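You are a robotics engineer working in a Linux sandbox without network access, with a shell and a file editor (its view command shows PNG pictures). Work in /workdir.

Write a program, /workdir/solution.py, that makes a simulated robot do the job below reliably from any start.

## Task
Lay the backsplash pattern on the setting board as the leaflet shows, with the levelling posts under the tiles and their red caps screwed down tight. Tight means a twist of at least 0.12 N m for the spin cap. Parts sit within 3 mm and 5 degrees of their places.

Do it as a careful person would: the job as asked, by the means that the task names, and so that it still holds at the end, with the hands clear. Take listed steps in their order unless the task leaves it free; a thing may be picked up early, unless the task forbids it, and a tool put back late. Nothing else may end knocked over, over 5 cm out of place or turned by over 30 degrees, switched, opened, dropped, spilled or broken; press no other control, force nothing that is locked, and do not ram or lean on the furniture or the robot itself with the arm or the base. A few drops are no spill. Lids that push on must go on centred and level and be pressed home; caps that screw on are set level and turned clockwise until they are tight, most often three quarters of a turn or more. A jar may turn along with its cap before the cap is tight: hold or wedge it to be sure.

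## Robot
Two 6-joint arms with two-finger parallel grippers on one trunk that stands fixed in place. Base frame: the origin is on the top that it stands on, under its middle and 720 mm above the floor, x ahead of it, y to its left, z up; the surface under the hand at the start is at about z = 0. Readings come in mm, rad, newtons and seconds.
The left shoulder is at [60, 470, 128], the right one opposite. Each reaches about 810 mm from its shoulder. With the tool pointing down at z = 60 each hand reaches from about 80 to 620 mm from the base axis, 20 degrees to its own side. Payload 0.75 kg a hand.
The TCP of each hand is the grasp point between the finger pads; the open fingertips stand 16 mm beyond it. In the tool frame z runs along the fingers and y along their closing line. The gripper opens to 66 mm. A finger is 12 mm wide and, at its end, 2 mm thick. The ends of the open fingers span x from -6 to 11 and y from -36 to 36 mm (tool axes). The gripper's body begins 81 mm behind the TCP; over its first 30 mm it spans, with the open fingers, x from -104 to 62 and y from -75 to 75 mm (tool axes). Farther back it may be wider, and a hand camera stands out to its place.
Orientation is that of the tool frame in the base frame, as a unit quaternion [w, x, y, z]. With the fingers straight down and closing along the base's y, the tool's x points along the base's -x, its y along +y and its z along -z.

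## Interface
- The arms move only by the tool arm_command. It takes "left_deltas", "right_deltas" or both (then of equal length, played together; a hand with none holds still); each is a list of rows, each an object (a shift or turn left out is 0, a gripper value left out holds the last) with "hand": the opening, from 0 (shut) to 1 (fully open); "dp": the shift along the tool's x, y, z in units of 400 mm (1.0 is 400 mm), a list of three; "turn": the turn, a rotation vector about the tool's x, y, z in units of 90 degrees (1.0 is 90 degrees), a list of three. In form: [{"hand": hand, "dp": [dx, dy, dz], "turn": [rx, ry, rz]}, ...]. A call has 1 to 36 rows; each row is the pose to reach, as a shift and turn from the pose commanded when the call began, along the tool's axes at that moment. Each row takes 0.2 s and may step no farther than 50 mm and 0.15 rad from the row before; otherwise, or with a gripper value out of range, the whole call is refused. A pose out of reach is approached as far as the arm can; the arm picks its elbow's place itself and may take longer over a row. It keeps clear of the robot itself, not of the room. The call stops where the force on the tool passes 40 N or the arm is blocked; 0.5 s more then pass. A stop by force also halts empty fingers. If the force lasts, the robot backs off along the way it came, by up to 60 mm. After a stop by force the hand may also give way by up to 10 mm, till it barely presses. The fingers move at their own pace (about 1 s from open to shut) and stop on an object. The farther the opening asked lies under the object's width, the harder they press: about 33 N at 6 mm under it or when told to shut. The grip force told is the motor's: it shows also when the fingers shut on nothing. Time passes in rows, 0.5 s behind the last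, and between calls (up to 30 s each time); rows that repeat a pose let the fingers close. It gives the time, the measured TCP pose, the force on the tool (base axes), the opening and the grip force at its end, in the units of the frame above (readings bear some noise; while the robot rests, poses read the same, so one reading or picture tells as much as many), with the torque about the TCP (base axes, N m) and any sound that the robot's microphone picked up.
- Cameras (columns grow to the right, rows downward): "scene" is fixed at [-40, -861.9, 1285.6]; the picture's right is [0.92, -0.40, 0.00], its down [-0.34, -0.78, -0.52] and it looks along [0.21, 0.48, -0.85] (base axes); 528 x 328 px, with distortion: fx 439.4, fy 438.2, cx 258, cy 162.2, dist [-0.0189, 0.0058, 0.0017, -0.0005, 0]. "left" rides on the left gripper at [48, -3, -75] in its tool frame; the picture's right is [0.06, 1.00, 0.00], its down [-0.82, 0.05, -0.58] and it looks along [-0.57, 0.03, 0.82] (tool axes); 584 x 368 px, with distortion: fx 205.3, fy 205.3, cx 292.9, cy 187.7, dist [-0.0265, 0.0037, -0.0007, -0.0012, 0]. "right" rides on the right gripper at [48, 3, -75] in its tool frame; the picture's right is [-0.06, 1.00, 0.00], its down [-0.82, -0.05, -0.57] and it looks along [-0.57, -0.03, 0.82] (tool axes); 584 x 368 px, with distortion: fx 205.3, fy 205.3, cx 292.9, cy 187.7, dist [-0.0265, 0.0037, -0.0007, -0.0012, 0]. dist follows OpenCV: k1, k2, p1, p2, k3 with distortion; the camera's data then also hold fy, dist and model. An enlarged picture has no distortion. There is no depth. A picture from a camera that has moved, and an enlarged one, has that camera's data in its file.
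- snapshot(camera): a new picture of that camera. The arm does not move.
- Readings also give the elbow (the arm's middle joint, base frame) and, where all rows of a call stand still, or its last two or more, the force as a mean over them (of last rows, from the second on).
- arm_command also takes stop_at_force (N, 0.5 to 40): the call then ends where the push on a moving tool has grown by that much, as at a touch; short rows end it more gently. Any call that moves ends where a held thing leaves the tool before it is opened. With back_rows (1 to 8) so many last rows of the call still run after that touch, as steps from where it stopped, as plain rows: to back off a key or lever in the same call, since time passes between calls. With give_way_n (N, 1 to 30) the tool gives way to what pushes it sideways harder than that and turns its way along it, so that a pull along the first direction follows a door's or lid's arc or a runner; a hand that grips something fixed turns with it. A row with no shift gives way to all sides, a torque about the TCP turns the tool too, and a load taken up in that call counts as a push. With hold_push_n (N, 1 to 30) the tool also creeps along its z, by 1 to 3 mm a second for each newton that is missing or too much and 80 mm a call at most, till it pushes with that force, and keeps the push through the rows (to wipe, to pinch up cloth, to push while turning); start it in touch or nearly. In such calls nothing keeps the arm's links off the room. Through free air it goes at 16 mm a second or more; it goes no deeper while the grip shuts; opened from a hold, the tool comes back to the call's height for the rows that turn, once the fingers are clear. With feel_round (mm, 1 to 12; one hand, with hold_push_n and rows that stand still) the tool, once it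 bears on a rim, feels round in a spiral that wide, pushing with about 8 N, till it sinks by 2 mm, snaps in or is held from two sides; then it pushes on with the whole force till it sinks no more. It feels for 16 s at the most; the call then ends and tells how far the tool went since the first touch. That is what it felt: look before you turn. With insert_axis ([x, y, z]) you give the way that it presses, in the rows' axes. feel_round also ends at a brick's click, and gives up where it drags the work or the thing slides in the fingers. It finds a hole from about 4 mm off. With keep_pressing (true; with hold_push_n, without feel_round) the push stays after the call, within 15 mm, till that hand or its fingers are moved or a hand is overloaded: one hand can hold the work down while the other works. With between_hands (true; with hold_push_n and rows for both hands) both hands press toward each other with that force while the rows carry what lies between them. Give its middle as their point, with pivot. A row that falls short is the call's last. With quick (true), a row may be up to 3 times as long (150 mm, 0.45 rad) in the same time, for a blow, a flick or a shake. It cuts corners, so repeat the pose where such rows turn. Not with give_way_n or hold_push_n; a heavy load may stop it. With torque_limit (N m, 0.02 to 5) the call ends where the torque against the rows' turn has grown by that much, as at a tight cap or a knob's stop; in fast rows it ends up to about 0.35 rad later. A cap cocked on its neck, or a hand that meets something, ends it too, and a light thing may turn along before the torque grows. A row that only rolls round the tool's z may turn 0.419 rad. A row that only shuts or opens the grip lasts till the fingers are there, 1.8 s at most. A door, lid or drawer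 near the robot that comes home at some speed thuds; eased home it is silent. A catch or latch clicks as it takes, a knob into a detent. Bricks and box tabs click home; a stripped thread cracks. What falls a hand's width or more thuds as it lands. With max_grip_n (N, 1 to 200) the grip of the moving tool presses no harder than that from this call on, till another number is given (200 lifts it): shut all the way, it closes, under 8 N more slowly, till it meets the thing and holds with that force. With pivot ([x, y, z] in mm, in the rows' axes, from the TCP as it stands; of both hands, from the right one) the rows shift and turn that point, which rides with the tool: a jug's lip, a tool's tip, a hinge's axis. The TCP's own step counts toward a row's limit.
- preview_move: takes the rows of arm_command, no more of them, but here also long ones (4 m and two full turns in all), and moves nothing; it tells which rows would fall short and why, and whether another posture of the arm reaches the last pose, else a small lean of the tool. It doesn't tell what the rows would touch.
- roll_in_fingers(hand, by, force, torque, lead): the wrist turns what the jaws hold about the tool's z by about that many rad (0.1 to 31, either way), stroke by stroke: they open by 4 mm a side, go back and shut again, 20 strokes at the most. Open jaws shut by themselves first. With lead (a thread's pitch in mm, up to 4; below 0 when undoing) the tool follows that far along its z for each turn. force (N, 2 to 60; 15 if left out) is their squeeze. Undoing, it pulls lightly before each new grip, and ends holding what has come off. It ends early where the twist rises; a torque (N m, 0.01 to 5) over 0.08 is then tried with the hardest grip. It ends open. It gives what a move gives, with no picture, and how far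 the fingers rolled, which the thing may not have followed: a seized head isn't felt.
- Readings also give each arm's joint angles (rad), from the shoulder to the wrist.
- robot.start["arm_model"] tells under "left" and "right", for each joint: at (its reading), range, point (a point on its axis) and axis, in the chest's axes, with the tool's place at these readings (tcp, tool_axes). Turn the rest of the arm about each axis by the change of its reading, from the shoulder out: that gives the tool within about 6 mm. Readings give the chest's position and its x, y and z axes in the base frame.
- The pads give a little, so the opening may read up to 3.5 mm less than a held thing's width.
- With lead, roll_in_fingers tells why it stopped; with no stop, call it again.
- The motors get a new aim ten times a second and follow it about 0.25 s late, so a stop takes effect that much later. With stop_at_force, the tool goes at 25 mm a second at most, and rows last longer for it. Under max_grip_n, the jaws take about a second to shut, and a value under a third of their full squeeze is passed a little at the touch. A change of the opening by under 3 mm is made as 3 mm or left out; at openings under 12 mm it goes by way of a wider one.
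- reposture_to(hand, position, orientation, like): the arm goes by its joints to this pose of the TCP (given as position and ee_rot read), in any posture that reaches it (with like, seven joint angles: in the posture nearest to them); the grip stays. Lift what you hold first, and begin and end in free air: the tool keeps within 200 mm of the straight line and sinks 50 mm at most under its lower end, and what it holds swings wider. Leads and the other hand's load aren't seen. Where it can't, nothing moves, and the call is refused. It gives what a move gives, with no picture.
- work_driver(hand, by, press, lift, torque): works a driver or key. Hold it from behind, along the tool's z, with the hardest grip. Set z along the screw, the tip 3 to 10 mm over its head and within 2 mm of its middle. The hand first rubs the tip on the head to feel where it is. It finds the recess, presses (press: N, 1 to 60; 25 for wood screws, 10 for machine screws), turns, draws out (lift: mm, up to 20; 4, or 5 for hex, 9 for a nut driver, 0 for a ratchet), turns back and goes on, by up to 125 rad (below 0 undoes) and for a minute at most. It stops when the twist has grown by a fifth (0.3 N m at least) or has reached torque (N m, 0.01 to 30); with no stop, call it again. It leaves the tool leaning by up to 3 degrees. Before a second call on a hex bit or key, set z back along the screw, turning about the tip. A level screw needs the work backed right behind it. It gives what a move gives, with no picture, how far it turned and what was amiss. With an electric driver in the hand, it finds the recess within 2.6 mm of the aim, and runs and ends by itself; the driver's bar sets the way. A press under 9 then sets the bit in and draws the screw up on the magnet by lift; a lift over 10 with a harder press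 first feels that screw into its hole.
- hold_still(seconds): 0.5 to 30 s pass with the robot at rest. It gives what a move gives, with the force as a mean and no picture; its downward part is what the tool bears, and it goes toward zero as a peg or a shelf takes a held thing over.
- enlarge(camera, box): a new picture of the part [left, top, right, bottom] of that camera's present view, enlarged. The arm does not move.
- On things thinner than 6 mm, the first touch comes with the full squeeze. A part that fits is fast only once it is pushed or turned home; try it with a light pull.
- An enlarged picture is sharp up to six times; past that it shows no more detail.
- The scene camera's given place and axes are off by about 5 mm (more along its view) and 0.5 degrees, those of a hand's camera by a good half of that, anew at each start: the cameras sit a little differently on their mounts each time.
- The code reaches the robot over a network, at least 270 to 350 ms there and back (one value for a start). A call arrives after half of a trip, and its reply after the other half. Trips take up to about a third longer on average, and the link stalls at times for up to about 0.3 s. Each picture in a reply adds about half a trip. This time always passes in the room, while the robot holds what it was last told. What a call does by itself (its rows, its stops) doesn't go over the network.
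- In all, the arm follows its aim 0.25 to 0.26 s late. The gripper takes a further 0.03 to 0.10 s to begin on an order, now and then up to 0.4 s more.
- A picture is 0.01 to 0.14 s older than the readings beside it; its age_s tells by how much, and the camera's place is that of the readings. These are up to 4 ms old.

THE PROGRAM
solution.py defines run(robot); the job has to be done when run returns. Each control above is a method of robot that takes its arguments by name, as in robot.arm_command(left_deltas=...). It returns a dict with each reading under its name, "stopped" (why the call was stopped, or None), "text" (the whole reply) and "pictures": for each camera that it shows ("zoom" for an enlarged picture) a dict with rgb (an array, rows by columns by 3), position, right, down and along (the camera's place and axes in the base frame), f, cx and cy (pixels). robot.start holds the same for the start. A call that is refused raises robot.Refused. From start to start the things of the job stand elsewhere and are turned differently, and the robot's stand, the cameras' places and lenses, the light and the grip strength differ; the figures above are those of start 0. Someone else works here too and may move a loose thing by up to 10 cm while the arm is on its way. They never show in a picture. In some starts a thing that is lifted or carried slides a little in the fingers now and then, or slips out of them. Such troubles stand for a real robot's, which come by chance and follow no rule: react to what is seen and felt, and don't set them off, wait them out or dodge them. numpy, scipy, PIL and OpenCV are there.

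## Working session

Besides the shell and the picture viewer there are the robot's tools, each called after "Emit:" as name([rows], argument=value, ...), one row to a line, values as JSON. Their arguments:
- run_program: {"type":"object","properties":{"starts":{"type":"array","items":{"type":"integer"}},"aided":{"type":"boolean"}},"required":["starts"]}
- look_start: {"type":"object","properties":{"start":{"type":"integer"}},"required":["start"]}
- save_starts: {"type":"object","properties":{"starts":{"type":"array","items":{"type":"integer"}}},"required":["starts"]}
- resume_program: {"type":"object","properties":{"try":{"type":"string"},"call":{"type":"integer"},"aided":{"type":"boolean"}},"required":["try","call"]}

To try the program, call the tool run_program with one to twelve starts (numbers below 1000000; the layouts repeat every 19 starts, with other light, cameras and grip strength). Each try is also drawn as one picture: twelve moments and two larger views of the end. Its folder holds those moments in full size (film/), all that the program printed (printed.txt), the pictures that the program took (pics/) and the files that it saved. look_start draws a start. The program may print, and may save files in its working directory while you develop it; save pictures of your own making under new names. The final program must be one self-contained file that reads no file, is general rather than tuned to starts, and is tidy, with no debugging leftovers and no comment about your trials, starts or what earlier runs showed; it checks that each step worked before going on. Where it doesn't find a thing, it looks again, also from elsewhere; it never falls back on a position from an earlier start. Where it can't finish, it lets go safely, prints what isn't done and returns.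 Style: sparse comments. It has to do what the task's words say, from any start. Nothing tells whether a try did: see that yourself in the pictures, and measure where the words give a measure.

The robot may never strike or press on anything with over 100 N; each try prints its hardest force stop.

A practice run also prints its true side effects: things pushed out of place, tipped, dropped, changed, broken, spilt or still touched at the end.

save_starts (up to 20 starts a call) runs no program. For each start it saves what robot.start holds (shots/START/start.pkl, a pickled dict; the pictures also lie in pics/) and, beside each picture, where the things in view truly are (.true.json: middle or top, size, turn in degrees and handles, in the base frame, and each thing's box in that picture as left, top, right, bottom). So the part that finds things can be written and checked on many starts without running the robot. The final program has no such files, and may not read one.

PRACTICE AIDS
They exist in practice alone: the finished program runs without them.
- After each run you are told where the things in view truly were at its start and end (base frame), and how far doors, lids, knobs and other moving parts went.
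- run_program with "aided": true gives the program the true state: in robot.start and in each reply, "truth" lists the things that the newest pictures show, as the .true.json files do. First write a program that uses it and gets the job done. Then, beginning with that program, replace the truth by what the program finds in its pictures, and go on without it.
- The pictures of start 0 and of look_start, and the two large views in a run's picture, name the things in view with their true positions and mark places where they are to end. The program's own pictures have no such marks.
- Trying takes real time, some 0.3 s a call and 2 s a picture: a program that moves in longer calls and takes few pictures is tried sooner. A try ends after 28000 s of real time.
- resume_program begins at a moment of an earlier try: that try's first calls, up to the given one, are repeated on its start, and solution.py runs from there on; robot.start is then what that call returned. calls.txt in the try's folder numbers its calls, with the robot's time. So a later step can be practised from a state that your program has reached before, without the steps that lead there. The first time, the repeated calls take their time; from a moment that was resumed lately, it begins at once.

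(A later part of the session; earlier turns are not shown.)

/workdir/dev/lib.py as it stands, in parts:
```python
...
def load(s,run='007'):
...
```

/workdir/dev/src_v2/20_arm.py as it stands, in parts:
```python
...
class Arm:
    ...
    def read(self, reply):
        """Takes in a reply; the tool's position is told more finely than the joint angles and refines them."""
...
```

```bash
cd /workdir && cat src/40_view.py src/55_parts.py
```

```text
# ---------------------------------------------------------------- pictures

class View:
    """A picture of a hand camera with the arm's joint angles at that moment."""

    def __init__(self, picture, arm):
        self.arm, self.q, self.opening, self.holding = arm, arm.q.copy(), arm.opening, arm.load is not None
        self.rgb = np.asarray(picture['rgb'])[..., :3]
        self.height, self.width = self.rgb.shape[:2]
        self.focal = np.array([picture['f'], picture.get('fy') or picture['f']])
        self.centre = np.array([picture['cx'], picture['cy']])
        self.dist = np.zeros(5) if picture.get('dist') is None else np.array(picture['dist'], float)
        r, g, b = np.moveaxis(np.log(self.rgb.astype(np.float32) + 20), -1, 0)
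        self.colour = np.dstack([(r + g + b) / 3, r - g, b - g])
        self.warmth = r - b
        self.locate()

    def locate(self, tool=None):
        self.tool = self.arm.tool_at(self.q) if tool is None else tool
        self.camera = self.tool @ self.arm.mount
        self.eye = self.camera[:3, 3]

    def project(self, X):
        """Pixels of points given in the camera's frame."""
        z = np.maximum(X[..., 2], 1e-3)
        x, y = X[..., 0] / z, X[..., 1] / z
        k1, k2, p1, p2, k3 = self.dist
        r = np.minimum(x * x + y * y, 4.0)
        g = 1 + r * (k1 + r * (k2 + r * k3))
        bent = [x * g + 2 * p1 * x * y + p2 * (r + 2 * x * x), y * g + p1 * (r + 2 * y * y) + 2 * p2 * x * y]
        return np.stack(bent, -1) * self.focal + self.centre

    def pixels(self, X):
        return self.project(apply(inv(self.camera), X))

    def inside(self, uv, margin=0.0):
        return ((uv >= margin) & (uv <= (self.width - 1 - margin, self.height - 1 - margin))).all(-1)

    def clear(self, blockers=(), grow=1.0):
        """Mask of the pixels that neither the fingers nor the blockers (shape, pose) cover."""
        mask = np.ones((self.height, self.width), np.uint8)
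        for side in (-1, 1):
            self.paint(mask, apply(self.tool, finger(side, self.opening, grow)), 0)
        if self.holding:
            self.paint(mask, apply(self.tool @ flat(2, 0), box(24, self.opening + 3.5, -24, 14)), 1)
        for shape, T in blockers:
            for solid in shape.solids:
                self.paint(mask, apply(T, solid.corners + grow * np.sign((solid.corners - solid.corners.mean(0)).round(2))), 0)
        return mask

    def paint(self, mask, corners, value):
        local = apply(inv(self.camera), corners)
        local = local[local[:, 2] > 4]
        if len(local) > 2:
            outline = cv2.convexHull(np.clip(self.project(local), -2e4, 2e4).astype(np.float32))
            cv2.fillConvexPoly(mask, outline.round().astype(np.int32), value)


def sample(image, uv, nearest=False):
    grid = uv.reshape(-1, uv.shape[-2], 2).astype(np.float32)
    mode, border = (cv2.INTER_NEAREST, cv2.BORDER_CONSTANT) if nearest else (cv2.INTER_LINEAR, cv2.BORDER_REPLICATE)
    return cv2.remap(image, grid, None, mode, borderMode=border).reshape(uv.shape[:-1] + image.shape[2:])


def frame_at(view, X, ways):
    """Pixels of edge points with the edges' directions and normals in the picture."""
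    uv = view.pixels(X)
    along = view.pixels(X + 0.1 * ways) - uv
    along /= np.linalg.norm(along, axis=1, keepdims=True) + 1e-12
    return uv, along, along[:, ::-1] * (-1, 1)


class Marks:
    """Points of a model, each with the places along its normal where the picture shows an edge."""

    def __init__(self, view, points, normals, places, weights, unit):
        self.view, self.points, self.normals = view, points, normals
        self.places, self.weights, self.unit = places, weights, unit

    def misses(self, T):
        """Distances to the edges in mm, for the model at T."""
        at = (self.view.pixels(apply(T, self.points)) * self.normals).sum(1)
        return (at[:, None] - self.places) / self.unit[:, None]

    def slopes(self, T):
        here = self.misses(T)[:, 0]
        return np.stack([(self.misses(T @ twist(d))[:, 0] - here) / d.sum() for d in np.diag([0.01] * 3 + [1e-4] * 3)], 1)

    def matches(self, T, width):
        """The likeliest edge of each point: its distance and weight."""
        misses = self.misses(T)
        weights = self.weights / (1 + (misses / width) ** 2) ** 2
        rows, best = np.arange(len(misses)), weights.argmax(1)
        return misses[rows, best], weights[rows, best]


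def adjust(marks, poses, prior, limits, width, rounds=3, noise=0.6):
    """Moves the model onto the marks of each view. limits tell how far it may lie from the prior, in its own axes;
    its poses in the views may differ by what the cameras' places are in doubt."""
    count = len(marks)
    doubt = np.kron(np.ones((count, count)), np.diag(np.square(limits))) + np.diag(np.tile(WOBBLE, count) ** 2) * (count > 1)
    for _ in range(rounds):
        H = np.linalg.inv(doubt)
        g = H @ np.concatenate([untwist(inv(prior) @ T) for T in poses])
        for m, T, own in zip(marks, poses, np.arange(len(g)).reshape(-1, 6)):
            J = m.slopes(T)
            miss, weight = m.matches(T, width)
            H[np.ix_(own, own)] += J.T @ (J * weight[:, None]) / noise ** 2
            g[own] += J.T @ (weight * miss) / noise ** 2
        poses = [T @ twist(step) for T, step in zip(poses, -np.linalg.solve(H, g).reshape(-1, 6))]
    return poses


def spread(across, height, tilt, turn):
    return np.r_[across, across, height, np.radians([tilt, tilt, turn])]


WOBBLE = spread(0.3, 0.2, 0.15, 0.1)


def edge_marks(view, T, points, ways, middle, reach, clear, judge, choices=3):
    """Finds colour steps within reach mm of the model's edges; judge(inner, outer, index) rates each by its two sides."""
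    X = apply(T, points)
    uv, along, normal = frame_at(view, X, ways @ T[:3, :3].T)
    normal = normal * np.sign(((uv - view.pixels(apply(T, middle))) * normal).sum(1) + 1e-9)[:, None]
    depth = apply(inv(view.camera), X)[:, 2]
    keep = np.nonzero((depth > 20) & view.inside(uv, 2) & (sample(clear, uv, True) > 0))[0]
    if len(keep) < 5:
        return None
    uv, along, normal, unit = uv[keep], along[keep], normal[keep], view.focal[0] / depth[keep]
    step = max(0.5, np.median(unit) / 8)
    count = int(reach * np.median(unit) / step) + 8
    k = np.arange(-count, count + 1)
    line = uv[:, None] + normal[:, None] * (k * step)[:, None]
    profile = np.mean([sample(view.colour, line + along[:, None] * d * step) for d in (-4, -2, 0, 2, 4)], axis=0)
    slope = np.linalg.norm(ndimage.gaussian_filter1d(profile, 1.5, axis=1, order=1) * (1, 1.3, 1.3), axis=2)
    usable = ndimage.minimum_filter1d(sample(clear, line, True), 5, axis=1, mode='constant') > 0
    peak = (slope >= np.roll(slope, 1, 1)) & (slope > np.roll(slope, -1, 1)) & usable
    peak[:, :6] = peak[:, -6:] = False
    floor = 2.0 * np.median(slope) + 0.006
    rating = peak * slope ** 2 / (slope ** 2 + floor ** 2)
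    smooth = ndimage.uniform_filter1d(profile, 3, axis=1)
    rating = rating * judge(np.roll(smooth, 5, 1), np.roll(smooth, -5, 1), keep)
    rows, best = np.arange(len(keep))[:, None], np.argsort(-rating, axis=1)[:, :choices]
    before, at, after = (slope[rows, np.clip(best + d, 0, 2 * count)] for d in (-1, 0, 1))
    fine = np.clip((after - before) / np.maximum(4 * at - 2 * before - 2 * after, 1e-9), -0.5, 0.5)
    places = (uv * normal).sum(1)[:, None] + (k[best] + fine) * step
    return Marks(view, points[keep], normal, places, rating[rows, best], unit)


def search(marks, T, limits, width=0.6, samples=500, rounds=7):
    """Best small motion of the model onto its marks, by sampling ever more narrowly."""
    rng = np.random.default_rng(0)
    slopes = np.concatenate([m.slopes(T) for m in marks]).astype(np.float32)
    misses = np.concatenate([m.misses(T) for m in marks]).astype(np.float32)
    weights = np.concatenate([m.weights for m in marks]).astype(np.float32)
    some = slice(None, None, max(1, len(slopes) // 150))
    slopes, misses, weights = slopes[some], misses[some], weights[some]
    elite, size = np.zeros((1, 6)), np.array(limits)
    for _ in range(rounds):
        moves = np.r_[elite, elite[rng.integers(len(elite), size=samples)] + rng.normal(size=(samples, 6)) * size]
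        blur = max(width, 0.3 * np.sqrt(np.mean(np.square(slopes @ np.diag(size)).sum(1))))
        gaps = (moves.astype(np.float32) @ slopes.T)[..., None] + misses
        scores = (weights / (1 + (gaps / blur) ** 2)).max(2).mean(1) - 0.004 * np.square(moves / limits).sum(1)
        elite, size = moves[np.argsort(-scores)[:12]], size * 0.55
    return T @ twist(elite[0])

# ---------------------------------------------------------------- parts

def face_points(shape, count):
    marks = np.linspace(-1, 1, count) * {POST: 0.42, CAP: 0.24}.get(shape, 0.33)
    return np.dstack(np.meshgrid(marks, marks, [0.06 if shape is POST else 0.95])).reshape(-1, 3) * shape.size


def face_colour(view, shape, T, clear):
    """Median colour of the part's top as the view shows it, or None."""
    uv = view.pixels(apply(T, face_points(shape, 9)))
    shown = sample(clear, uv, True) > 0
    return np.median(sample(view.colour, uv)[shown], axis=0) if shown.sum() >= 5 else None


def likeness(colours, own, shading=0.6):
    gap = colours - own
    return np.exp(-0.5 * (np.square(gap[..., 1:]).sum(-1) / (0.1 + 0.3 * np.hypot(*own[1:])) ** 2 + (gap[..., 0] / shading) ** 2))


def part_marks(view, shape, T, reach, clear, own):
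    seen = face_colour(view, shape, T, clear)
    own = own if seen is None else seen
    if own is None:
        return None
    points, ways, outline = shape.edges(apply(inv(T), view.eye))

    def judge(inner, outer, index):
        fits = 0.25 + 0.75 * np.clip(0.3 + 1.5 * (likeness(inner, own) - likeness(outer, own)), 0, 1)
        return np.where(outline[index, None], fits, 0.4)

    return edge_marks(view, T, points, ways, shape.size * UP / 2, reach, clear, judge)


def fit_part(views, shape, prior, limits, blockers=(), own=None):
    """Pose of a part near the prior, the share of its edges that the views confirm, and how well they do."""
    masks, poses = {view: view.clear(blockers) for view in views}, [prior] * len(views)
    for reach in (2.5 * max(limits[:2]) + 0.7 * limits[5] * shape.size[0] + 1.1, 2.0, 1.2):
        marks = [part_marks(view, shape, T, reach, masks[view], own) for view, T in zip(views, poses)]
        if not any(marks):
            return prior, 0.0, 0.0
        views, poses, marks = zip(*[(m.view, T, m) for T, m in zip(poses, marks) if m])
        width = max(0.35, 0.8 / np.median(np.concatenate([m.unit for m in marks])))
        if reach > 2:
            poses = [search(marks, prior, limits, 1.5 * width)] * len(marks)
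        poses = adjust(marks, poses, prior, limits, width * (2 if reach > 2 else 1), noise=2 * width)
    found = np.concatenate([m.matches(T, 2 * width)[1] for m, T in zip(marks, poses)])
    return prior @ twist(np.mean([untwist(inv(prior) @ T) for T in poses], axis=0)), np.mean(found > 0.2), found.mean()


def grain(view, unit, clear):
    """Field of the picture's edge directions, as doubled angles; unit is the pixels to a millimetre."""
    smooth = cv2.GaussianBlur(view.colour * np.float32([1, 1.3, 1.3]), (0, 0), max(0.7, 0.25 * unit))
    du, dv = (cv2.Sobel(smooth, -1, *d, scale=0.125) for d in ((1, 0), (0, 1)))
    power = (du * du + dv * dv).sum(2)
    field = np.dstack([(du * du - dv * dv).sum(2), 2 * (du * dv).sum(2)])
    return (field * (clear / (power + 9 * np.median(power) + (0.03 / unit) ** 2))[..., None]).astype(np.float32)


def evidence(views, shape, poses, own, blur, blockers=()):
    """How well the views show the part at each of the poses, which come with like ones next to each other."""
    edges, colours = np.zeros(len(poses)), np.zeros(len(poses))
    for view in views:
        clear = view.clear(blockers)
        unit = view.focal[0] / np.linalg.norm(poses[:, :3, 3].mean(0) - view.eye)
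        field = cv2.GaussianBlur(grain(view, unit, clear), (0, 0), blur * unit)
        alike = np.where(clear, likeness(view.colour, own, 0.3), 0.5).astype(np.float32)
        for batch in np.array_split(np.arange(len(poses)), len(poses) // 300 + 1):
            points, ways, _ = shape.edges(apply(inv(poses[batch[len(batch) // 2]]), view.eye))
            some = slice(None, None, len(points) // (90 if len(poses) > 100 else 1000) + 1)
            local = (inv(view.camera) @ poses[batch])[:, :3].astype(np.float32)
            uv, ahead, face = (view.project(X.astype(np.float32) @ local[..., :3].transpose(0, 2, 1) + local[:, None, :, 3])
                               for X in (points[some], points[some] + 0.5 * ways[some], face_points(shape, 4)))
            du, dv = np.moveaxis(ahead - uv, -1, 0)
            found = sample(field, uv, True)
            edges[batch] += ((found[..., 0] * (dv * dv - du * du) - 2 * found[..., 1] * du * dv) / (du * du + dv * dv + 1e-9)).mean(1)
            colours[batch] += sample(alike, face).mean(1)
    return edges / len(views) * (1 if shape is POST else 0.2 + 0.8 * colours / len(views))


def locate(views, shape, poses, own, limits, blockers=(), likely=None, count=5):
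    """The pose among these that explains the views best, refined, with the share of its edges that they confirm."""
    scores, corners = evidence(views, shape, poses, own, 1.0, blockers), np.array(box(*shape.size[:2], 0, shape.size[2]))
    places, starts = poses[:, :3, :3] @ corners.T + poses[:, :3, 3:], [] if likely is None else [likely]
    while len(starts) < count and scores.max() > -1:
        starts.append(poses[scores.argmax()])
        scores[np.linalg.norm(places - places[scores.argmax()], axis=1).max(1) < 3.5] = -1
    fits = [fit_part(views, shape, T, limits, blockers, own) for T in starts]
    ratings = [quality * evidence(views, shape, T[None], own, 0.6, blockers)[0] for T, _, quality in fits]
    ratings[0] *= 1.0 if likely is None else 1.15
    return fits[np.argmax(ratings)][:2]


def variants(T, **ranges):
    """The pose shifted along and turned about its own axes by all combinations of the ranges (mm and degrees)."""
    axes = [np.asarray(ranges.get(name, [0.0]), float) for name in ('x', 'y', 'z', 'roll', 'pitch', 'yaw')]
    moves = np.stack(np.meshgrid(*axes, indexing='ij'), -1).reshape(-1, 6)
    poses = np.tile(np.eye(4), (len(moves), 1, 1))
    poses[:, :3, :3], poses[:, :3, 3] = Rotation.from_rotvec(moves[:, 3:], degrees=True).as_matrix(), moves[:, :3]
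    return T @ poses


def steps(limit, step):
    count = int(limit / step)
    return np.arange(-count, count + 1) * step
```

```bash
cd /workdir && cat src/60_survey.py src/45_board.py src/50_calib.py; cat dev/odd.py dev/caps.py dev/show_note.py dev/lib.py
```

```text
# ---------------------------------------------------------------- survey

KINDS = {'post': POST, 'trim': TRIM, 'green': LONG, 'white': LONG, 'orange': SQUARE, 'blue': SQUARE, 'cap': CAP}
STOCK = {'post': 3, 'trim': 2, 'green': 3, 'white': 3, 'orange': 2, 'blue': 1, 'cap': 3}
# Brightness, red and blue of the parts against the table's.
COLOURS = {'post': (-0.03, 0.06, -0.07), 'trim': (-0.11, -0.24, 0.28), 'green': (0.22, -0.04, -0.29), 'white': (0.5, 0.06, -0.07),
           'orange': (0.0, 0.6, -0.47), 'blue': (-0.07, -0.27, 0.29), 'cap': (-0.22, 0.9, -0.18)}

BOARD = Shape('board', [Solid(box(*BOARD_SIZE, -BED_HEIGHT, 0), 500)])
EASEL_FRONT, EASEL_SLOPE = 230.0, 1.85
EASEL = Shape('leaflet', [Solid([(EASEL_FRONT + x, y, z - BED_HEIGHT) for y in (-215, 215)
                                 for x, z in ((0, 0), (205, 0), (205, 205 * EASEL_SLOPE))], 500)])
ARM_FOOT = Shape('arm foot', [Solid(turned([(r, 0), (r, z)], 16), 500) for r, z in ((108, 22), (66, 78), (52, 170))])
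MAST = Shape('mast', [Solid(turned([(62, 0), (62, 50)], 16), 500), Solid(turned([(40, 0), (40, 600)], 16), 500)])


def rib_solids():
    ends = [((x, y), (x_next, y)) for x, x_next, ribs in zip(ROW_RIBS, ROW_RIBS[1:], CROSS_RIBS) for y in ribs]
    for x in ROW_RIBS:
        ys = sorted([-132.5, 132.5] + [y + gap for at, y in RECESSES if at == x for gap in (-13.75, 13.75)])
        ends += [((x, a), (x, b)) for a, b in zip(ys[::2], ys[1::2])]
    return [Solid([np.add(corner, (*end, 0)) for end in pair for corner in box(RIB_WIDTH, RIB_WIDTH, 0, RIB_HEIGHT)], 500) for pair in ends]


SPACERS = Shape('ribs', rib_solids())


def fixtures(board):
    return [(BOARD, board), (EASEL, board), (MAST, np.eye(4))] + [(ARM_FOOT, flat(*shoulder(name)[:2])) for name in SIDE]


class Part:
    def __init__(self, kind, T, score=1.0):
        self.kind, self.shape, self.pose, self.score = kind, KINDS[kind], T, score
        self.failed, self.colour, self.held = [], None, None

    @property
    def at(self):
        return self.pose[:2, 3]

    @property
    def astray(self):
        """Whether it lies anywhere but flat on the table."""
        return self.pose[2, 3] > 2.5 or tilt_of(self.pose) > 0.05

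    def sits_at(self, place):
        """Whether it is down in that place; for a cap, whether it is on the stem there."""
        off = inv(place) @ self.pose
        if self.shape is CAP:
            return np.hypot(*off[:2, 3]) < 3 and off[2, 3] < 14 and tilt_of(off) < 0.2
        foot = np.array(box(*self.shape.size[:2], 0, 0))
        gaps = apply(off @ flat(0, 0, 0, wrap(yaw_of(off), self.shape.period) - yaw_of(off)), foot) - foot
        return np.abs(gaps[:, :2]).max() < 2.6 and gaps[:, 2].max() < 1.8

    def covers(self, xy, margin=10.0):
        return (np.abs(apply(inv(self.pose), [*xy, self.pose[2, 3]])[:2]) < self.shape.size[:2] / 2 + margin).all()


class Grid:
    """A top view's cells over a rectangle of the table."""

    def __init__(self, low, high, cell):
        self.low, self.cell = np.array(low, float), cell
        self.xy = np.dstack(np.meshgrid(*(np.arange(a, b, cell) for a, b in zip(low, high)), indexing='ij'))
        self.shape = self.xy.shape[:2]

    def fill(self, image, corners, value):
        cells = (corners[:, :2] - self.low)[:, ::-1] / self.cell
        cv2.fillConvexPoly(image, (cv2.convexHull(cells.astype(np.float32)) * 16).round().astype(np.int32), value, shift=4)

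    def cover(self, things):
        image = np.zeros(self.shape, np.uint8)
        for shape, T in things:
            for solid in shape.solids:
                self.fill(image, apply(T, solid.corners), 1)
        return image > 0


def ramp(value, low, high):
    return np.clip((value - low) / (high - low), 0, 1)


def colour_share(kind, colour):
    """How well colours, taken against the table's, fit a kind of part."""
    light, red, blue = np.moveaxis(colour, -1, 0)
    if kind == 'white':
        return ramp(light, 0.1, 0.3) * ramp(blue, -0.24, -0.16) * ramp(blue - red, 0.1, 0.0)
    if kind == 'green':
        return ramp(-blue - 1.5 * np.maximum(red, 0), 0.08, 0.2)
    if kind == 'orange':
        return ramp(red, 0.15, 0.35) * ramp(-blue - 0.45 * red, -0.05, 0.05)
    if kind == 'cap':
        return ramp(red, 0.2, 0.45) * ramp(-blue - 0.45 * red, 0.05, -0.05)
    return ramp(blue - red, 0.05, 0.2)


def top_view(views, grid, height, fixed):
    """Colours at a height above the table, taken against the table's own, and where they are known."""
    X = np.dstack([grid.xy, np.full(grid.shape, height)])
    free = ~grid.cover(fixed)
    total, weights = np.zeros(X.shape, np.float32), np.zeros(grid.shape, np.float32)
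    for view in views:
        local = apply(inv(view.camera), X)
        uv, distance = view.project(local), np.linalg.norm(local, axis=2)
        seen = (sample(view.clear(fixed, 2.0), uv, True) > 0) & (local[..., 2] > 40) & (distance < 2.2 * view.eye[2]) & free
        if seen.sum() > 500:
            colour = sample(view.colour, uv)
            weight = seen * (300 / distance) ** 6
            total += (colour - np.median(colour[seen][::7], axis=0)) * weight[..., None]
            weights += weight
    colour, known = total / (weights[..., None] + 1e-9), weights > 0
    coarse = ndimage.median_filter(colour[::8, ::8], size=(13, 13, 1), mode='nearest')
    return (colour - cv2.resize(coarse, grid.shape[::-1])) * known[..., None], known


def outline_box(grid, size, yaw, grow=0.0):
    half = int(np.hypot(*size[:2]) / 2 / grid.cell) + 8
    xy = np.dstack(np.mgrid[-half:half + 1, -half:half + 1]) * grid.cell @ rot(2, yaw)[:2, :2]
    return np.abs(xy) - size[:2] / 2 - grow


def peaks(grid, scores, yaws, floor, count):
    best, found = cv2.GaussianBlur(scores.max(0), (0, 0), 1.0), []
    while len(found) < count and best.max() > floor:
        i, j = np.unravel_index(best.argmax(), best.shape)
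        found.append((flat(*grid.xy[i, j], 0, yaws[scores[:, i, j].argmax()]), best[i, j]))
        best[np.linalg.norm(grid.xy - grid.xy[i, j], axis=2) < 20] = 0
    return found


def coloured_spots(kind, grid, colour):
    shape, share = KINDS[kind], colour_share(kind, colour).astype(np.float32)
    yaws = np.arange(0, shape.period, np.radians(7.5)) if shape.period else [0.0]
    scores = []
    for yaw in yaws:
        outside = outline_box(grid, shape.size, yaw)
        outside = outside.max(2) if shape.period else np.linalg.norm(outside + shape.size[:2] / 2, axis=2) - 15
        inner, rim = outside < -1, np.abs(outside - (6 if shape.period else 16)) < 3
        scores.append(cv2.filter2D(share, -1, (inner / inner.sum() - rim / rim.sum()).astype(np.float32)))
    return peaks(grid, np.array(scores), yaws, 0.3, 2 * STOCK[kind] + 3)


def post_spots(grid, colour, free):
    """Places where straight edges frame a plate of the post's size."""
    slopes = [cv2.Sobel(cv2.GaussianBlur(colour * (1, 2, 2), (0, 0), 0.7), -1, *d, scale=0.125) for d in ((0, 1), (1, 0))]
    power = (slopes[0] ** 2 + slopes[1] ** 2).sum(2)
    yaws, scores = np.radians(np.arange(0, 180, 10)), []
    for yaw in yaws:
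        outside, score = outline_box(grid, POST.size, yaw), 0
        for axis, way in enumerate(rot(2, yaw)[:2, :2].T):
            facing = ((slopes[0] * way[0] + slopes[1] * way[1]) ** 2).sum(2)
            side = (np.abs(outside[..., axis]) < 1.2) & (outside[..., 1 - axis] < -1)
            edge = (2 * facing - power) / (power + 0.02 ** 2) * free
            score = score + cv2.filter2D(edge.astype(np.float32), -1, (side / side.sum() / 2).astype(np.float32))
        scores.append(score * free)
    return peaks(grid, np.array(scores), yaws, 0.15, 9)


def nearest_views(views, T, blockers, count=3):
    middle = apply(T, [[0, 0, 10]])
    shown = [v for v in views if apply(inv(v.camera), middle)[0, 2] > 40 and sample(v.clear(blockers, 4.0), v.pixels(middle), True)[0]]
    return sorted(shown, key=lambda v: np.linalg.norm(v.eye - middle))[:count]


def distinct(candidates, floor):
    parts = []
    for part in sorted(candidates, key=lambda part: -part.score):
        if part.score > floor and not any(part.covers(other.at) or other.covers(part.at) for other in parts):
            parts.append(part)
    return parts


def find_parts(views, grid, fixed):
    """The loose parts that the views show on the table."""
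    colour, known = top_view(views, grid, 12.0, fixed)
    found = []
    for kind, shape in KINDS.items():
        for T, score in coloured_spots(kind, grid, colour) if shape is not POST else ():
            limits = spread(2, 0.5, 0.1, 4) if shape.period else spread(4, 0.5, 0.1, 0.1)
            T, share, _ = fit_part(nearest_views(views, T, fixed), shape, T, limits, fixed)
            found.append(Part(kind, T, score * (share if shape.period else 0.5 + 0.5 * share)))
    parts, posts = distinct(found, 0.3), []
    colour, known = top_view(views, grid, 2.0, fixed)
    taken = ndimage.binary_dilation(grid.cover([(p.shape, p.pose) for p in parts]), iterations=4)
    for T, score in post_spots(grid, colour, ndimage.binary_erosion(known, iterations=2) & ~taken):
        middle = colour[np.linalg.norm(grid.xy - T[:2, 3], axis=2) < 11]
        grey = ramp(np.linalg.norm(np.median(middle, axis=0)[1:] - COLOURS['post'][1:]), 0.12, 0.05)
        shaded = 0.5 + 0.5 * ramp(np.percentile(middle[:, 0], 5), 0.0, -0.1)
        if grey > 0:
            near = nearest_views(views, T, fixed)
            fits = [fit_part(near, POST, T @ flat(0, 0, 0, turn), spread(2, 0.5, 0.1, 5), fixed) for turn in (0, np.pi / 2)]
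            T, share, _ = max(fits, key=lambda fit: fit[2])
            posts.append(Part('post', T, 2 * score * share * grey * shaded))
    return parts + distinct(posts, 0.2)

# ---------------------------------------------------------------- board

BED_HEIGHT = 22.0
BOARD_SIZE = np.array([216.0, 298.0])
ROW_RIBS = (-91, -38, 15, 68, 91)
CROSS_RIBS = ((-132.5, -79.5, 26.5, 132.5), (-132.5, -26.5, 79.5, 132.5), (-132.5, -26.5, 26.5, 132.5), (-132.5, 0, 132.5))
RIB_WIDTH, RIB_HEIGHT = 2.5, 3.5
RECESSES = ((-38, 53), (-38, -106), (15, -53))


def rib_points(step=4.0):
    points, ways = [], []
    for i, x in enumerate(ROW_RIBS):
        joints = np.concatenate(CROSS_RIBS[max(i - 1, 0):i + 1])
        for y in np.arange(-128, 128.1, step):
            if np.abs(joints - y).min() > 5 and not any(x == a and abs(y - b) < 18 for a, b in RECESSES):
                points.append((x, y, RIB_HEIGHT / 2))
                ways.append((0, 1, 0))
    for i, ribs in enumerate(CROSS_RIBS):
        for y in ribs:
            for x in np.arange(ROW_RIBS[i] + 7, ROW_RIBS[i + 1] - 6, step):
                points.append((x, y, RIB_HEIGHT / 2))
                ways.append((1, 0, 0))
    return np.array(points, float), np.array(ways, float)


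RIBS, RIB_WAYS = rib_points()


def seek_board(view, cell=2.5):
    """Rough pose of the board and a score, by matching the ribs' pattern in a top view."""
    xs, ys = np.arange(0, 700, cell), np.arange(-500, 500, cell)
    X = np.dstack(np.meshgrid(xs, ys, [BED_HEIGHT], indexing='ij'))
    uv = view.pixels(X)
    seen = view.inside(uv) & (apply(inv(view.camera), X)[..., 2] > 10)
    top = sample(cv2.GaussianBlur(view.warmth, (0, 0), 0.7), uv)
    top = np.clip(cv2.morphologyEx(top, cv2.MORPH_TOPHAT, np.ones((5, 5), np.uint8)) - 0.08, 0, 0.25) * seen
    top = cv2.GaussianBlur(top.astype(np.float32), (0, 0), 1.3)
    found = []
    for yaw in np.radians(np.arange(-24, 25, 2.0)):
        for scale in (0.94, 1.0, 1.06):
            pattern = np.zeros((141, 141), np.float32)
            cells = np.round(RIBS @ rot(2, yaw).T * scale / cell).astype(int) + 70
            np.add.at(pattern, (cells[:, 0], cells[:, 1]), 1)
            pattern = cv2.GaussianBlur(pattern, (0, 0), 1) - cv2.GaussianBlur(pattern, (0, 0), 5)
            match = cv2.filter2D(top, -1, pattern, borderType=cv2.BORDER_CONSTANT)
            i, j = np.unravel_index(match.argmax(), match.shape)
            found.append((match[i, j], xs[i], ys[j], yaw))
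    score, x, y, yaw = max(found)
    return flat(x, y, BED_HEIGHT, yaw), score


def rib_marks(view, T, reach, clear):
    """Finds the orange ribs within about reach mm of where the board at T would show them."""
    X = apply(T, RIBS)
    uv, along, normal = frame_at(view, X, RIB_WAYS @ T[:3, :3].T)
    foot = np.cross(RIB_WAYS, UP) * RIB_WIDTH
    flanks = np.stack([((view.pixels(apply(T, RIBS + d)) - uv) * normal).sum(1)
                       for d in (foot - UP * RIB_HEIGHT / 2, -foot - UP * RIB_HEIGHT / 2, UP * RIB_HEIGHT / 2)], 1)
    step = np.maximum(np.ptp(flanks, axis=1) / 2, 1.5) / 4
    middle = (flanks.max(1) + flanks.min(1)) / 2
    shown = np.all([sample(clear, uv + normal * (middle + d * step)[:, None], True) > 0 for d in (-5, 0, 5)], axis=0)
    keep = np.nonzero(shown & (apply(inv(view.camera), X)[:, 2] > 20))[0]
    if len(keep) < 5:
        return None
    uv, along, normal, step, middle = uv[keep], along[keep], normal[keep], step[keep], middle[keep]
    count = int(reach * 2) + 12
    k = np.arange(-count, count + 1)
    line = uv[:, None] + normal[:, None] * (middle[:, None] + k * step[:, None])[..., None]
    profile = np.mean([sample(view.warmth, line + (along * d * step[:, None])[:, None]) for d in (-3, -1.5, 0, 1.5, 3)], axis=0)
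    smooth = ndimage.uniform_filter1d(profile, 3, axis=1)
    ground = np.maximum(np.roll(smooth, 9, 1), np.roll(smooth, -9, 1))
    within = view.inside(line)
    ridge = (ndimage.uniform_filter1d(smooth, 7, axis=1) - ground) * np.roll(within, 10, 1) * np.roll(within, -10, 1)
    ridge[:, :11] = ridge[:, -11:] = 0
    rows, best = np.arange(len(keep)), (ridge * (1 - 0.3 * (k / count) ** 2)).argmax(1)
    strength, near = ridge[rows, best], np.arange(-8, 9)
    mass = profile[rows[:, None], np.clip(best[:, None] + near, 0, 2 * count)] - (ground[rows, best] + 0.3 * strength)[:, None]
    mass = np.clip(mass, 0, 0.4 * np.abs(strength)[:, None]) + 1e-9
    places = (uv * normal).sum(1) + (k[best] + mass @ near / mass.sum(1)) * step
    good = strength > max(0.08, 0.3 * np.percentile(strength, 80))
    return Marks(view, RIBS[keep], normal, places[:, None], good[:, None] * 1.0, 1.8 * step)


def fit_board(view, prior, limits, reaches=(4, 3, 2), blockers=()):
    """Pose of the board in one view, with the count and the share of the rib points that agree with it."""
    clear, T, marks = view.clear(blockers), prior, None
    for reach in reaches:
        marks = rib_marks(view, T, reach, clear)
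        if marks is None:
            return prior, 0, 0.0
        T, = adjust([marks], [T], prior, limits, max(0.35, reach / 4), 4)
    agree = (np.abs(marks.misses(T)) < 0.6) & (marks.weights > 0)
    return T, int(agree.sum()), agree.mean()

# ---------------------------------------------------------------- calibration

# Shift from the board's middle, height, yaw and lean of the right hand; mirrored for the left.
CALIBRATION = ((-20, -40, 200, 0, 0), (-110, -70, 150, 0, 0.5), (-50, -70, 105, -0.4, -0.25), (-10, -20, 140, -1.5, 0),
               (0, -60, 110, 0.8, 0), (30, -50, 140, 2.5, 0.25), (-10, -150, 160, 1.4, 0.45), (10, -290, 210, 1.6, 0.55))


def mirrored(arm, x, y, z, yaw=0.0, lean=0.0):
    """A pose given for the right hand, for either hand."""
    s = SIDE[arm.name]
    return pointing_down((x, s * y, z), s * yaw, lean)


def within_reach(arm, T, bend=0.45):
    """The pose drawn toward the arm's shoulder as far as needed."""
    back = (shoulder(arm.name) - T[:3, 3]) * (1, 1, 0)
    for share in np.arange(0, 0.6, 0.01):
        nearer = flat(*(back * share)) @ T
        if arm.joints(nearer, bend) is not None:
            return nearer
    return None


class Sighting:
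    """The board's pose in the frame of a view's camera, with a matrix that weighs errors in it."""

    def __init__(self, view):
        self.view = view
        guess, _ = seek_board(view)
        T, count, share = fit_board(view, guess, spread(50, 50, 10, 10), (14, 10, 6, 4, 3, 2))
        self.good = count >= 100 and share > 0.65
        if self.good:
            marks = rib_marks(view, T, 2, view.clear())
            J, weight = marks.slopes(T), marks.matches(T, 0.5)[1]
            doubt = 0.36 * np.linalg.inv(J.T @ (J * weight[:, None])) + np.diag([0.2] * 3 + [1e-3] * 3) ** 2
            self.board, self.whiten = inv(view.camera) @ T, np.linalg.inv(np.linalg.cholesky(doubt))


def calibrate(arm, sightings):
    """Fits the arm's joint offsets and camera mount; returns the board's pose as that arm reckons it."""
    first = sightings[0].view.camera @ sightings[0].board
    level = flat(first[0, 3], first[1, 3], BED_HEIGHT, yaw_of(first))
    loose = np.r_[spread(50, 6, 0.4, 6), spread(4, 6, 0.4, 0.4), 1e-5, 0.02, 0.02, 0.06, 0.06, 0.06]

    def unpack(x):
        x = x * loose
        arm.mount, arm.offset = arm.told_mount @ twist(x[6:12]), x[12:]
        return level @ twist(x[:6])

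    def errors(x):
        board = unpack(x)
        seen = [forward(arm.name, s.view.q + arm.offset) @ arm.mount @ s.board for s in sightings]
        return np.concatenate([s.whiten @ untwist(inv(T) @ board) for s, T in zip(sightings, seen)] + [x])

    return unpack(least_squares(errors, np.zeros(18), loss='soft_l1', f_scale=1.5).x)
import sys,re,glob
import numpy as np
def nums(s): return [float(x) for x in re.findall(r'-?\d+\.?\d*',s)]
run=sys.argv[1]; sel=sys.argv[2:]
for f in sorted(glob.glob(f'/workdir/runs/{run}_start*/out.txt'),key=lambda f:int(re.findall(r'start(\d+)',f)[0])):
    s=re.findall(r'start(\d+)',f)[0]
    if sel and s not in sel: continue
    print('=====',s,'layout',int(s)%19); head=None; n=0; cp=''
    for l in open(f).read().split('\n'):
        odd=False; t=l.strip()
        if not t: continue
        if t.startswith('CHECKPOINT'): cp=t[11:]; continue
        if re.match(r'\d+ ',l): head=re.sub(r'np.float64|play |cost ','',l); n+=1; odd=nums(l.split('cost')[1])[0]>6; 
        elif t.startswith('inspect'): v=nums(t); odd=v[0]<0.72 or max(map(abs,v[1:3]))>2.2
        elif t.startswith('pick miss'): v=nums(t); odd=max(map(abs,v[:2]))>2.3 or abs(v[2])>1.8
        elif t.startswith('in hand'): v=nums(t); odd=v[0]<0.66 or max(map(abs,v[1:4]))>2.5 or abs(v[5])>3
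        elif t.startswith('post miss'): v=nums(t); odd=v[0]==5 and max(map(abs,v[1:3]))>0.7
        elif t.startswith('post down'): odd=nums(t)[2]<-1.6
        elif t.startswith('tile miss'): odd=nums(t)[5]<-2.4
        elif t.startswith('cap down'): odd=nums(t)[2]<-8
        elif t.startswith('search'): v=nums(t); odd=v[0]!=9 or v[2]<0.72 or max(map(abs,v[3:5]))>1.6
        elif t.startswith('sits'): odd='False' in t
        elif t.startswith(('creep','stroke')): odd=False
        elif t.startswith('calibrated'): odd=' 8 ' not in t
        elif t.startswith('stock'): odd=not t.startswith('stock None 17'); l=l[:60]
        else: odd=True
        if odd:
            if head: print(f'[{cp}]',head); head=None
            if not re.match(r'\d+ ',l): print(re.sub(r' +',' ',l)[:170])
    print('picks',n,'end',cp)
exec(open('/workdir/dev/lib.py').read())
run,s,a,b=sys.argv[1],int(sys.argv[2]),int(sys.argv[3]),int(sys.argv[4])
log,arms,B,notes,views=job_log(run,s); prev=None
for i,(n,k,r) in enumerate(log):
    if n!='arm_command': continue
    name='left' if 'left_deltas' in k else 'right'; arm=arms[name]; arm.read(r)
    if a<=i<=b:
        rows=k[name+'_deltas']; T=arm.tool; p=min([B@seat(*p) for p in PATTERN[-3:]],key=lambda P:np.linalg.norm(P[:2,3]-T[:2,3]))
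        post=[t for t in r.get('truth') or [] if 'post' in t['name'] and np.linalg.norm(p[:2,3]-t['centre'][:2])<15]
        cap=[t for t in r.get('truth') or [] if 'cap' in t['name'] and np.linalg.norm(p[:2,3]-t['centre'][:2])<15]
        print(i,name[0],len(rows),'h%.0f'%r[name+'_opening'],'w%.2f'%arm.wrist,'tcp',(T[:3,3]-p[:3,3]-UP*34).round(1),'F',np.round(r[name+'_contact_force']).astype(int),'tz %.2f'%r[name+'_wrist_torque'][2],(r['stopped'] or '')[:22],
              *[(t['centre'][2],t['yaw'],t['tilt']) for t in post+cap])
exec(open('/workdir/dev/lib.py').read())
# show_note.py run start what:kind[:filter] ... -> sheet of the views behind the notes
run,s=sys.argv[1:3]; log,arms,B,notes,views=job_log(run,int(s)); ims=[];lab=[]
if len(sys.argv)==3:
    print(' '.join(f'{i}:{k[0]}{r[0][:2]}' for i,k,r,v in notes if k!='state')); sys.exit()
for i,k,r,v in notes:
    if str(i) in sys.argv[3:]:
        shape=KINDS[r[0]]; vs=[w for w in views if w.index<i][-(r[6] if k=='search' else 1):]
        for w in vs:
            w.holding=k=='hand'; ims.append(draw(w,shape,r[1],k=1)); lab.append(f'{i} {k} {r[2]:.2f}')
        tr=[t for t in (v.truth or []) if kind_of(t['name'])==r[0]]
        t=min(tr,key=lambda t:np.linalg.norm(np.array(t['centre'][:2])-r[1][:2,3])) if tr else None
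        print(i,k,r[0],'est',apply(r[1],[0,0,shape.size[2]/2]),'yaw %.1f tilt %.1f'%(np.degrees(yaw_of(r[1])),np.degrees(tilt_of(r[1]))),'truth',t and {q:t[q] for q in t if q not in('name','box','size','boxes')})
sheet(ims,2,labels=lab)
import glob,pickle,sys,time,json,os
exec(''.join(open(f).read() for f in sorted(glob.glob('/workdir/src/*.py'))))
np.set_printoptions(precision=2,suppress=True,linewidth=220)
class FakeRobot:
    def __init__(s,start): s.start=start
def views_of(log):
    """rebuild the arms and the views of a log (uncalibrated)"""
    rb=FakeRobot(log[0][2]); arms={n:Arm(rb,n) for n in SIDE}; out=[]; truth={}
    for i,(name,k,r) in enumerate(log):
        if name=='note': out.append((i,k,r)); continue
        if 'left_joint angles' in r:
            for a in arms.values(): a.read(r)
        if name in('snapshot','enlarge') and k['camera'] in arms:
            a=arms[k['camera']]; p=r['pictures']['zoom' if name=='enlarge' else a.name]
            v=View(p,a); v.index=i; v.zoom=name=='enlarge'; v.truth=r.get('truth'); out.append((i,'view',v))
    return arms,out
def draw(view,shape,T,img=None,k=2,col=None):
    if img is None: img=cv2.resize(view.rgb,None,fx=k,fy=k,interpolation=cv2.INTER_CUBIC)
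    P,D,o=shape.edges(apply(inv(T),view.eye))
    dots(img,view.pixels(apply(T,P[o])),k,col or (0,255,0)); dots(img,view.pixels(apply(T,P[~o])),k,col or (255,255,0))
    return img
def dots(img,uv,k=1,col=(0,255,0),r=12):
    for u in uv:
        if np.abs(u).max()<5000: cv2.circle(img,(int(round(((u[0]+.5)*k-.5)*16)),int(round(((u[1]+.5)*k-.5)*16))),r,col,-1,cv2.LINE_AA,4)
    return img
def sheet(ims,cols=3,flip=True,out='/tmp/m.png',labels=None):
    H=max(i.shape[0] for i in ims);W=max(i.shape[1] for i in ims); o=np.zeros((H*((len(ims)+cols-1)//cols),W*cols,3),np.uint8)
    for n,i in enumerate(ims):
        if i.ndim==2: i=np.dstack([i]*3)
        o[n//cols*H:n//cols*H+i.shape[0],n%cols*W:n%cols*W+i.shape[1]]=i[::-1,::-1] if flip else i
        if labels: cv2.putText(o,str(labels[n]),(n%cols*W+3,n//cols*H+14),0,0.45,(255,255,0),1,cv2.LINE_AA)
    cv2.imwrite(out,o[...,::-1])
def shape_of(name): return POST if 'post' in name else CAP if 'cap' in name else TRIM if 'trim' in name else SQUARE if 'square' in name else LONG
def true_pose(t): return flat(t['centre'][0],t['centre'][1],t['foot_top_z'][0],np.radians(t['yaw']))
def load(s,run='007'):
    arms,ev=views_of(pickle.load(open(f'/workdir/runs/{run}_start{s}/log.pkl','rb')))
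    B,c=pickle.load(open('/tmp/calib.pkl','rb'))[s]
    for n,a in arms.items():
        a.offset,a.mount=c[n][:2]
        if len(c[n])>2: a.base=c[n][2]
    out={}
    for (i,k,r),(j,k2,v) in zip(ev,ev[1:]):
        if k2=='view' and k!='view': v.locate(); v.note=r; out.setdefault(k,[]).append(v)
    out['truth']=[r[0] for i,k,r in ev if k=='truth'][0]
    return arms,B,out
def kind_of(n): return 'post' if 'post' in n else 'cap' if 'cap' in n else 'trim' if 'trim' in n else n.split()[0]
def job_log(run,s):
    """calibrated views and notes of a job run"""
    log=pickle.load(open(f'/workdir/runs/{run}_start{s}/log.pkl','rb')); arms,ev=views_of(log)
    st=[r[0] for i,k,r in ev if k=='state'][0]
    for n,a in arms.items(): a.base,a.offset,a.mount=st['arms'][n][:3]
    last=None; notes=[]
    for i,k,r in ev:
        if k=='view': r.locate(); last=r
        else: notes.append((i,k,r,last))
    return log,arms,st['board'],notes,[r for i,k,r in ev if k=='view']
def recal(log,arms,notes,views):
    """calibrate anew from the log's first views (for logs made with an older calibration)"""
    first=[i for i,k,r,v in notes if k=='state'][0]; Bs={}
    for n,a in arms.items():
        S=[x for x in map(Sighting,[v for v in views if v.arm is a and v.index<first][:8]) if x.good]; Bs[n]=calibrate(a,S)
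    B=flat(*np.mean([T[:2,3] for T in Bs.values()],0),BED_HEIGHT,np.mean([yaw_of(T) for T in Bs.values()]))
    for n,a in arms.items(): a.base=B@inv(Bs[n])
    for v in views: v.locate()
    return B
DEG=np.array([1,1,1,57.3,57.3,57.3])
```

```bash
cd /workdir && for s in 13 4 5 6 7; do echo == $s; grep -n -E "creep|stroke|cap down|sits" runs/014_start$s/out.txt | awk '/cap down/{f=1} f' | cut -c1-110 | sed -e 's/\[.*The call.*//' | head -60; done
```

```text
== 13
173:  cap down [-0.11  0.11 -4.94  0.17 -0.14 -0.14]
175:  sits True
176:  stroke False wrist 2.64 [ 0.25 -0.3   2.58] 25.0
177:  stroke False wrist 2.69 [-0.68  0.38  0.9 ] 25.0
178:  stroke False wrist 2.69 [0.17 0.08 2.88] 25.0
179:  stroke False wrist 2.68 [-0.99  0.41  1.86] 23.2
180:    creep -1.92 0.046 0.31 []
181:    creep -1.88 0.054 0.31 []
182:    creep -1.82 0.052 0.28 []
183:    creep -1.77 0.046 0.28 []
184:    creep -1.72 0.045 0.26 []
185:    creep -1.66 0.036 0.19 []
186:    creep -1.61 0.035 0.18 []
187:    creep -1.55 0.026 0.03 []
188:    creep -1.50 0.029 0.12 []
189:    creep -1.45 0.028 0.12 []
190:    creep -1.41 0.033 0.12 []
191:    creep -1.34 0.020 0.07 []
192:    creep -1.12 0.010 0.05 []
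193:    creep -1.07 0.008 0.02 []
194:    creep -1.03 0.014 0.06 []
195:    creep -0.97 0.008 0.03 []
196:    creep -0.92 0.008 0.02 []
197:    creep -0.88 0.014 0.11 []
198:    creep -0.82 0.007 0.02 []
199:    creep -0.77 0.006 0.01 []
200:    creep -0.72 0.012 0.10 []
201:    creep -0.67 0.003 0.04 []
202:    creep -0.61 0.001 0.02 []
203:    creep -0.57 0.012 0.07 []
204:  stroke False wrist 2.70 [18.69  9.23  1.23] 0.0
205:    creep -0.97 0.024 0.13 []
206:    creep -0.93 0.031 0.20 []
207:    creep -0.87 0.026 0.17 []
208:    creep -0.82 0.019 0.06 []
209:    creep -0.77 0.023 0.23 []
210:    creep -0.74 0.044 0.27 []
211:    creep -0.69 0.043 0.34 []
212:  stroke True wrist -0.69 [ 4.41 -1.59  1.61] 19.2
214:  sits False
215:    creep -1.86 0.019 0.05 []
216:    creep -1.83 0.041 0.27 []
217:    creep -1.76 0.023 0.08 []
218:    creep -1.71 0.024 0.09 []
219:    creep -1.67 0.027 0.12 []
220:    creep -1.61 0.021 0.07 []
221:    creep -1.55 0.000 0.01 ['stopped in row 1 (left hand): the held thing left the tool; the commanded pos
222:    creep -1.51 0.003 0.06 []
223:    creep -1.46 0.004 0.05 []
224:    creep -1.41 0.003 0.06 []
225:    creep -1.36 0.006 0.04 []
226:    creep -1.30 -0.001 0.01 []
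227:  stroke False wrist 2.69 [15.04  9.89  0.26] 0.0
228:    creep -1.85 0.017 0.06 []
229:    creep -1.84 0.053 0.42 []
230:  stroke True wrist -1.84 [-2.01 -0.62  1.79] 23.4
232:  sits True
240:  cap down [-0.39 -0.5  -5.13 -0.12  0.03  0.08]
242:  sits True
243:  stroke False wrist 2.69 [-0.02  0.62  2.62] 24.4
== 4
222:  cap down [-0.88 -1.16 -9.58 -0.63  0.38  0.35]
224:  sits True
225:  stroke False wrist 2.67 [-0.25 -0.97  3.52] 24.8
226:  stroke False wrist 2.69 [-0.55 -0.5   0.87] 24.8
227:  stroke False wrist 2.70 [-0.5  -0.29  2.04] 24.8
228:    creep 2.52 0.052 0.19 []
229:    creep 2.57 0.055 0.30 []
230:    creep 2.61 0.061 0.33 []
231:  stroke True wrist 2.61 [-0.02 -1.27  1.37] 23.2
233:  sits True
241:  cap down [-0.09 -0.24 -5.13 -0.23  0.18  0.3 ]
243:  sits True
244:  stroke False wrist 2.68 [-0.39  0.59  2.45] 23.5
245:  stroke False wrist 2.69 [-0.59 -0.23  1.42] 23.2
246:  stroke False wrist 2.69 [-0.46  0.09  1.74] 23.2
247:    creep 2.57 0.048 0.15 []
248:    creep 2.60 0.067 0.36 []
249:  stroke True wrist 2.60 [-0.52 -0.6   1.08] 23.2
251:  sits True
259:  cap down [-0.69  0.07 -4.79 -0.07  0.02  0.14]
261:  sits True
262:  stroke False wrist 2.69 [-0.43  0.31  2.49] 23.2
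263:  stroke False wrist 2.69 [-0.18 -0.4   2.55] 23.2
264:  stroke False wrist 2.69 [-0.41 -0.53  0.19] 23.2
265:    creep 2.57 0.040 0.23 []
266:    creep 2.60 0.062 0.36 []
267:  stroke True wrist 2.60 [0.09 0.06 1.27] 23.2
269:  sits True
== 5
228:  cap down [-0.51  0.04 -4.13  0.11  0.1  -0.12]
230:  sits True
231:  stroke False wrist 2.69 [-0.05 -0.44  2.17] 23.2
232:  stroke False wrist 2.69 [-0.19  0.16  1.65] 23.2
233:  stroke False wrist 2.69 [ 0.02 -0.24  1.57] 23.2
234:    creep 2.34 0.050 0.15 []
235:    creep 2.38 0.063 0.28 []
236:    creep 2.42 0.069 0.41 []
237:  stroke True wrist 2.42 [-0.52  0.34  0.32] 23.2
239:  sits True
247:  cap down [-0.09 -0.48 -4.57 -0.29  0.33 -0.48]
249:  sits True
250:  stroke False wrist 2.69 [-0.28  0.07  2.82] 23.3
251:  stroke False wrist 2.69 [-0.39  0.19  0.8 ] 23.2
252:  stroke False wrist 2.69 [-0.65 -0.02  1.36] 23.2
253:    creep 2.51 0.020 0.10 []
254:    creep 2.56 0.016 0.10 []
255:    creep 2.61 0.024 0.09 []
256:    creep 2.65 0.029 0.15 []
257:    creep 2.69 0.035 0.27 []
258:    creep 2.73 0.049 0.40 []
259:  stroke True wrist 2.73 [-0.52  1.04  0.6 ] 23.2
261:  sits True
275:  cap down [ 0.11 -0.19 -4.46 -0.01 -0.12  0.01]
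277:  sits True
278:  stroke False wrist 2.69 [-0.61 -1.72  2.01] 23.2
279:  stroke False wrist 2.70 [-0.07  1.08  1.24] 23.2
280:  stroke False wrist 2.69 [-0.43 -0.53  1.51] 23.2
281:    creep 2.51 0.038 0.08 []
282:    creep 2.55 0.042 0.20 []
283:    creep 2.59 0.056 0.34 []
284:  stroke True wrist 2.59 [-0.28  0.64 -0.03] 23.2
286:  sits True
== 6
177:  cap down [ 0.8  -1.   -5.04 -0.15 -0.13  0.15]
179:  sits True
180:  stroke False wrist 2.69 [-0.06  0.68  2.02] 23.2
181:  stroke False wrist 2.69 [0.29 0.48 0.09] 23.0
182:  stroke False wrist 2.69 [0.05 0.68 2.11] 23.0
183:  stroke False wrist 2.67 [0.47 0.46 1.64] 23.0
184:    creep -1.95 0.040 0.13 []
185:    creep -1.94 0.078 0.45 []
186:  stroke True wrist -1.94 [-0.32  0.5  -2.29] 23.2
188:  sits True
196:  cap down [ 0.08 -0.14 -6.2   0.04  0.07 -0.03]
198:  sits True
199:  stroke False wrist 2.64 [-0.63  0.04  1.74] 23.2
200:  stroke False wrist 2.69 [-0.77  0.26  1.04] 23.2
201:  stroke False wrist 2.68 [-0.76  1.09  0.66] 23.0
202:    creep 2.44 0.055 0.14 []
203:    creep 2.46 0.084 0.34 []
204:  stroke True wrist 2.46 [-1.17  0.68  0.85] 23.0
206:  sits True
220:  cap down [ 0.23  0.09 -8.4  -0.15  0.09  0.1 ]
222:  sits True
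223:  stroke False wrist 2.69 [-0.4  -0.35  2.68] 24.6
224:  stroke False wrist 2.69 [0.09 1.08 0.42] 24.6
225:  stroke False wrist 2.69 [-0.79  0.07  1.29] 24.3
226:  stroke False wrist 2.68 [-0.37 -0.09  0.95] 23.2
227:    creep -1.79 0.052 0.21 []
228:    creep -1.74 0.057 0.29 []
229:    creep -1.71 0.070 0.40 []
230:  stroke True wrist -1.71 [-0.8   0.47  0.67] 23.0
232:  sits True
== 7
190:  cap down [ 0.34  0.26 -5.38 -0.03 -0.34  0.04]
192:  sits True
193:  stroke False wrist 2.69 [ 0.13 -0.63  2.59] 23.0
194:  stroke False wrist 2.69 [-0.09  0.33  1.16] 23.4
195:  stroke False wrist 2.69 [-0.75  0.39  2.59] 23.4
196:    creep 2.61 0.043 0.09 []
197:    creep 2.62 0.078 0.45 []
198:  stroke True wrist 2.62 [ 0.31 -0.43  0.09] 23.0
200:  sits True
208:  cap down [-0.25 -1.02 -5.08 -0.18  0.07  0.2 ]
210:  sits True
211:  stroke False wrist 2.69 [-0.35  0.29  3.28] 25.0
212:  stroke False wrist 2.69 [-0.56 -0.04  0.81] 25.0
213:  stroke False wrist 2.69 [-0.57 -0.07  1.72] 25.0
214:  stroke False wrist 2.69 [-0.13  0.17  1.42] 23.8
215:    creep -1.85 0.051 0.09 []
216:    creep -1.84 0.087 0.36 []
217:  stroke True wrist -1.84 [-0.    0.02  0.12] 23.0
219:  sits True
227:  cap down [ 0.19 -0.9  -5.67  0.06 -0.28  0.16]
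229:  sits True
230:  stroke False wrist 2.68 [-0.48 -1.01  1.46] 23.4
231:  stroke False wrist 2.70 [-0.59 -0.09  0.32] 23.0
232:  stroke False wrist 2.69 [-0.66  0.12  2.48] 23.0
233:    creep 2.33 0.049 0.22 []
234:    creep 2.36 0.071 0.41 []
235:  stroke True wrist 2.36 [-0.86  0.24  0.7 ] 23.0
237:  sits True
```

```bash
cd /workdir && grep -n CHECKPOINT runs/014_start13/out.txt | tail -5; python3 - <<'E'
exec(open('/workdir/dev/lib.py').read())
log=pickle.load(open('runs/014_start13/log.pkl','rb'))
idx=[i for i,(n,k,r) in enumerate(log) if n=='arm_command' and k.get('torque_limit')]
print(idx)
E
```

```text
150:CHECKPOINT 13 call 531
166:CHECKPOINT 14 call 576
233:CHECKPOINT 15 call 728
252:CHECKPOINT 16 call 796
276:CHECKPOINT 17 call 883
[708, 717, 725, 733, 740, 753, 766, 772, 797, 810, 817, 868, 877, 885, 892, 966, 974, 983, 991]
```

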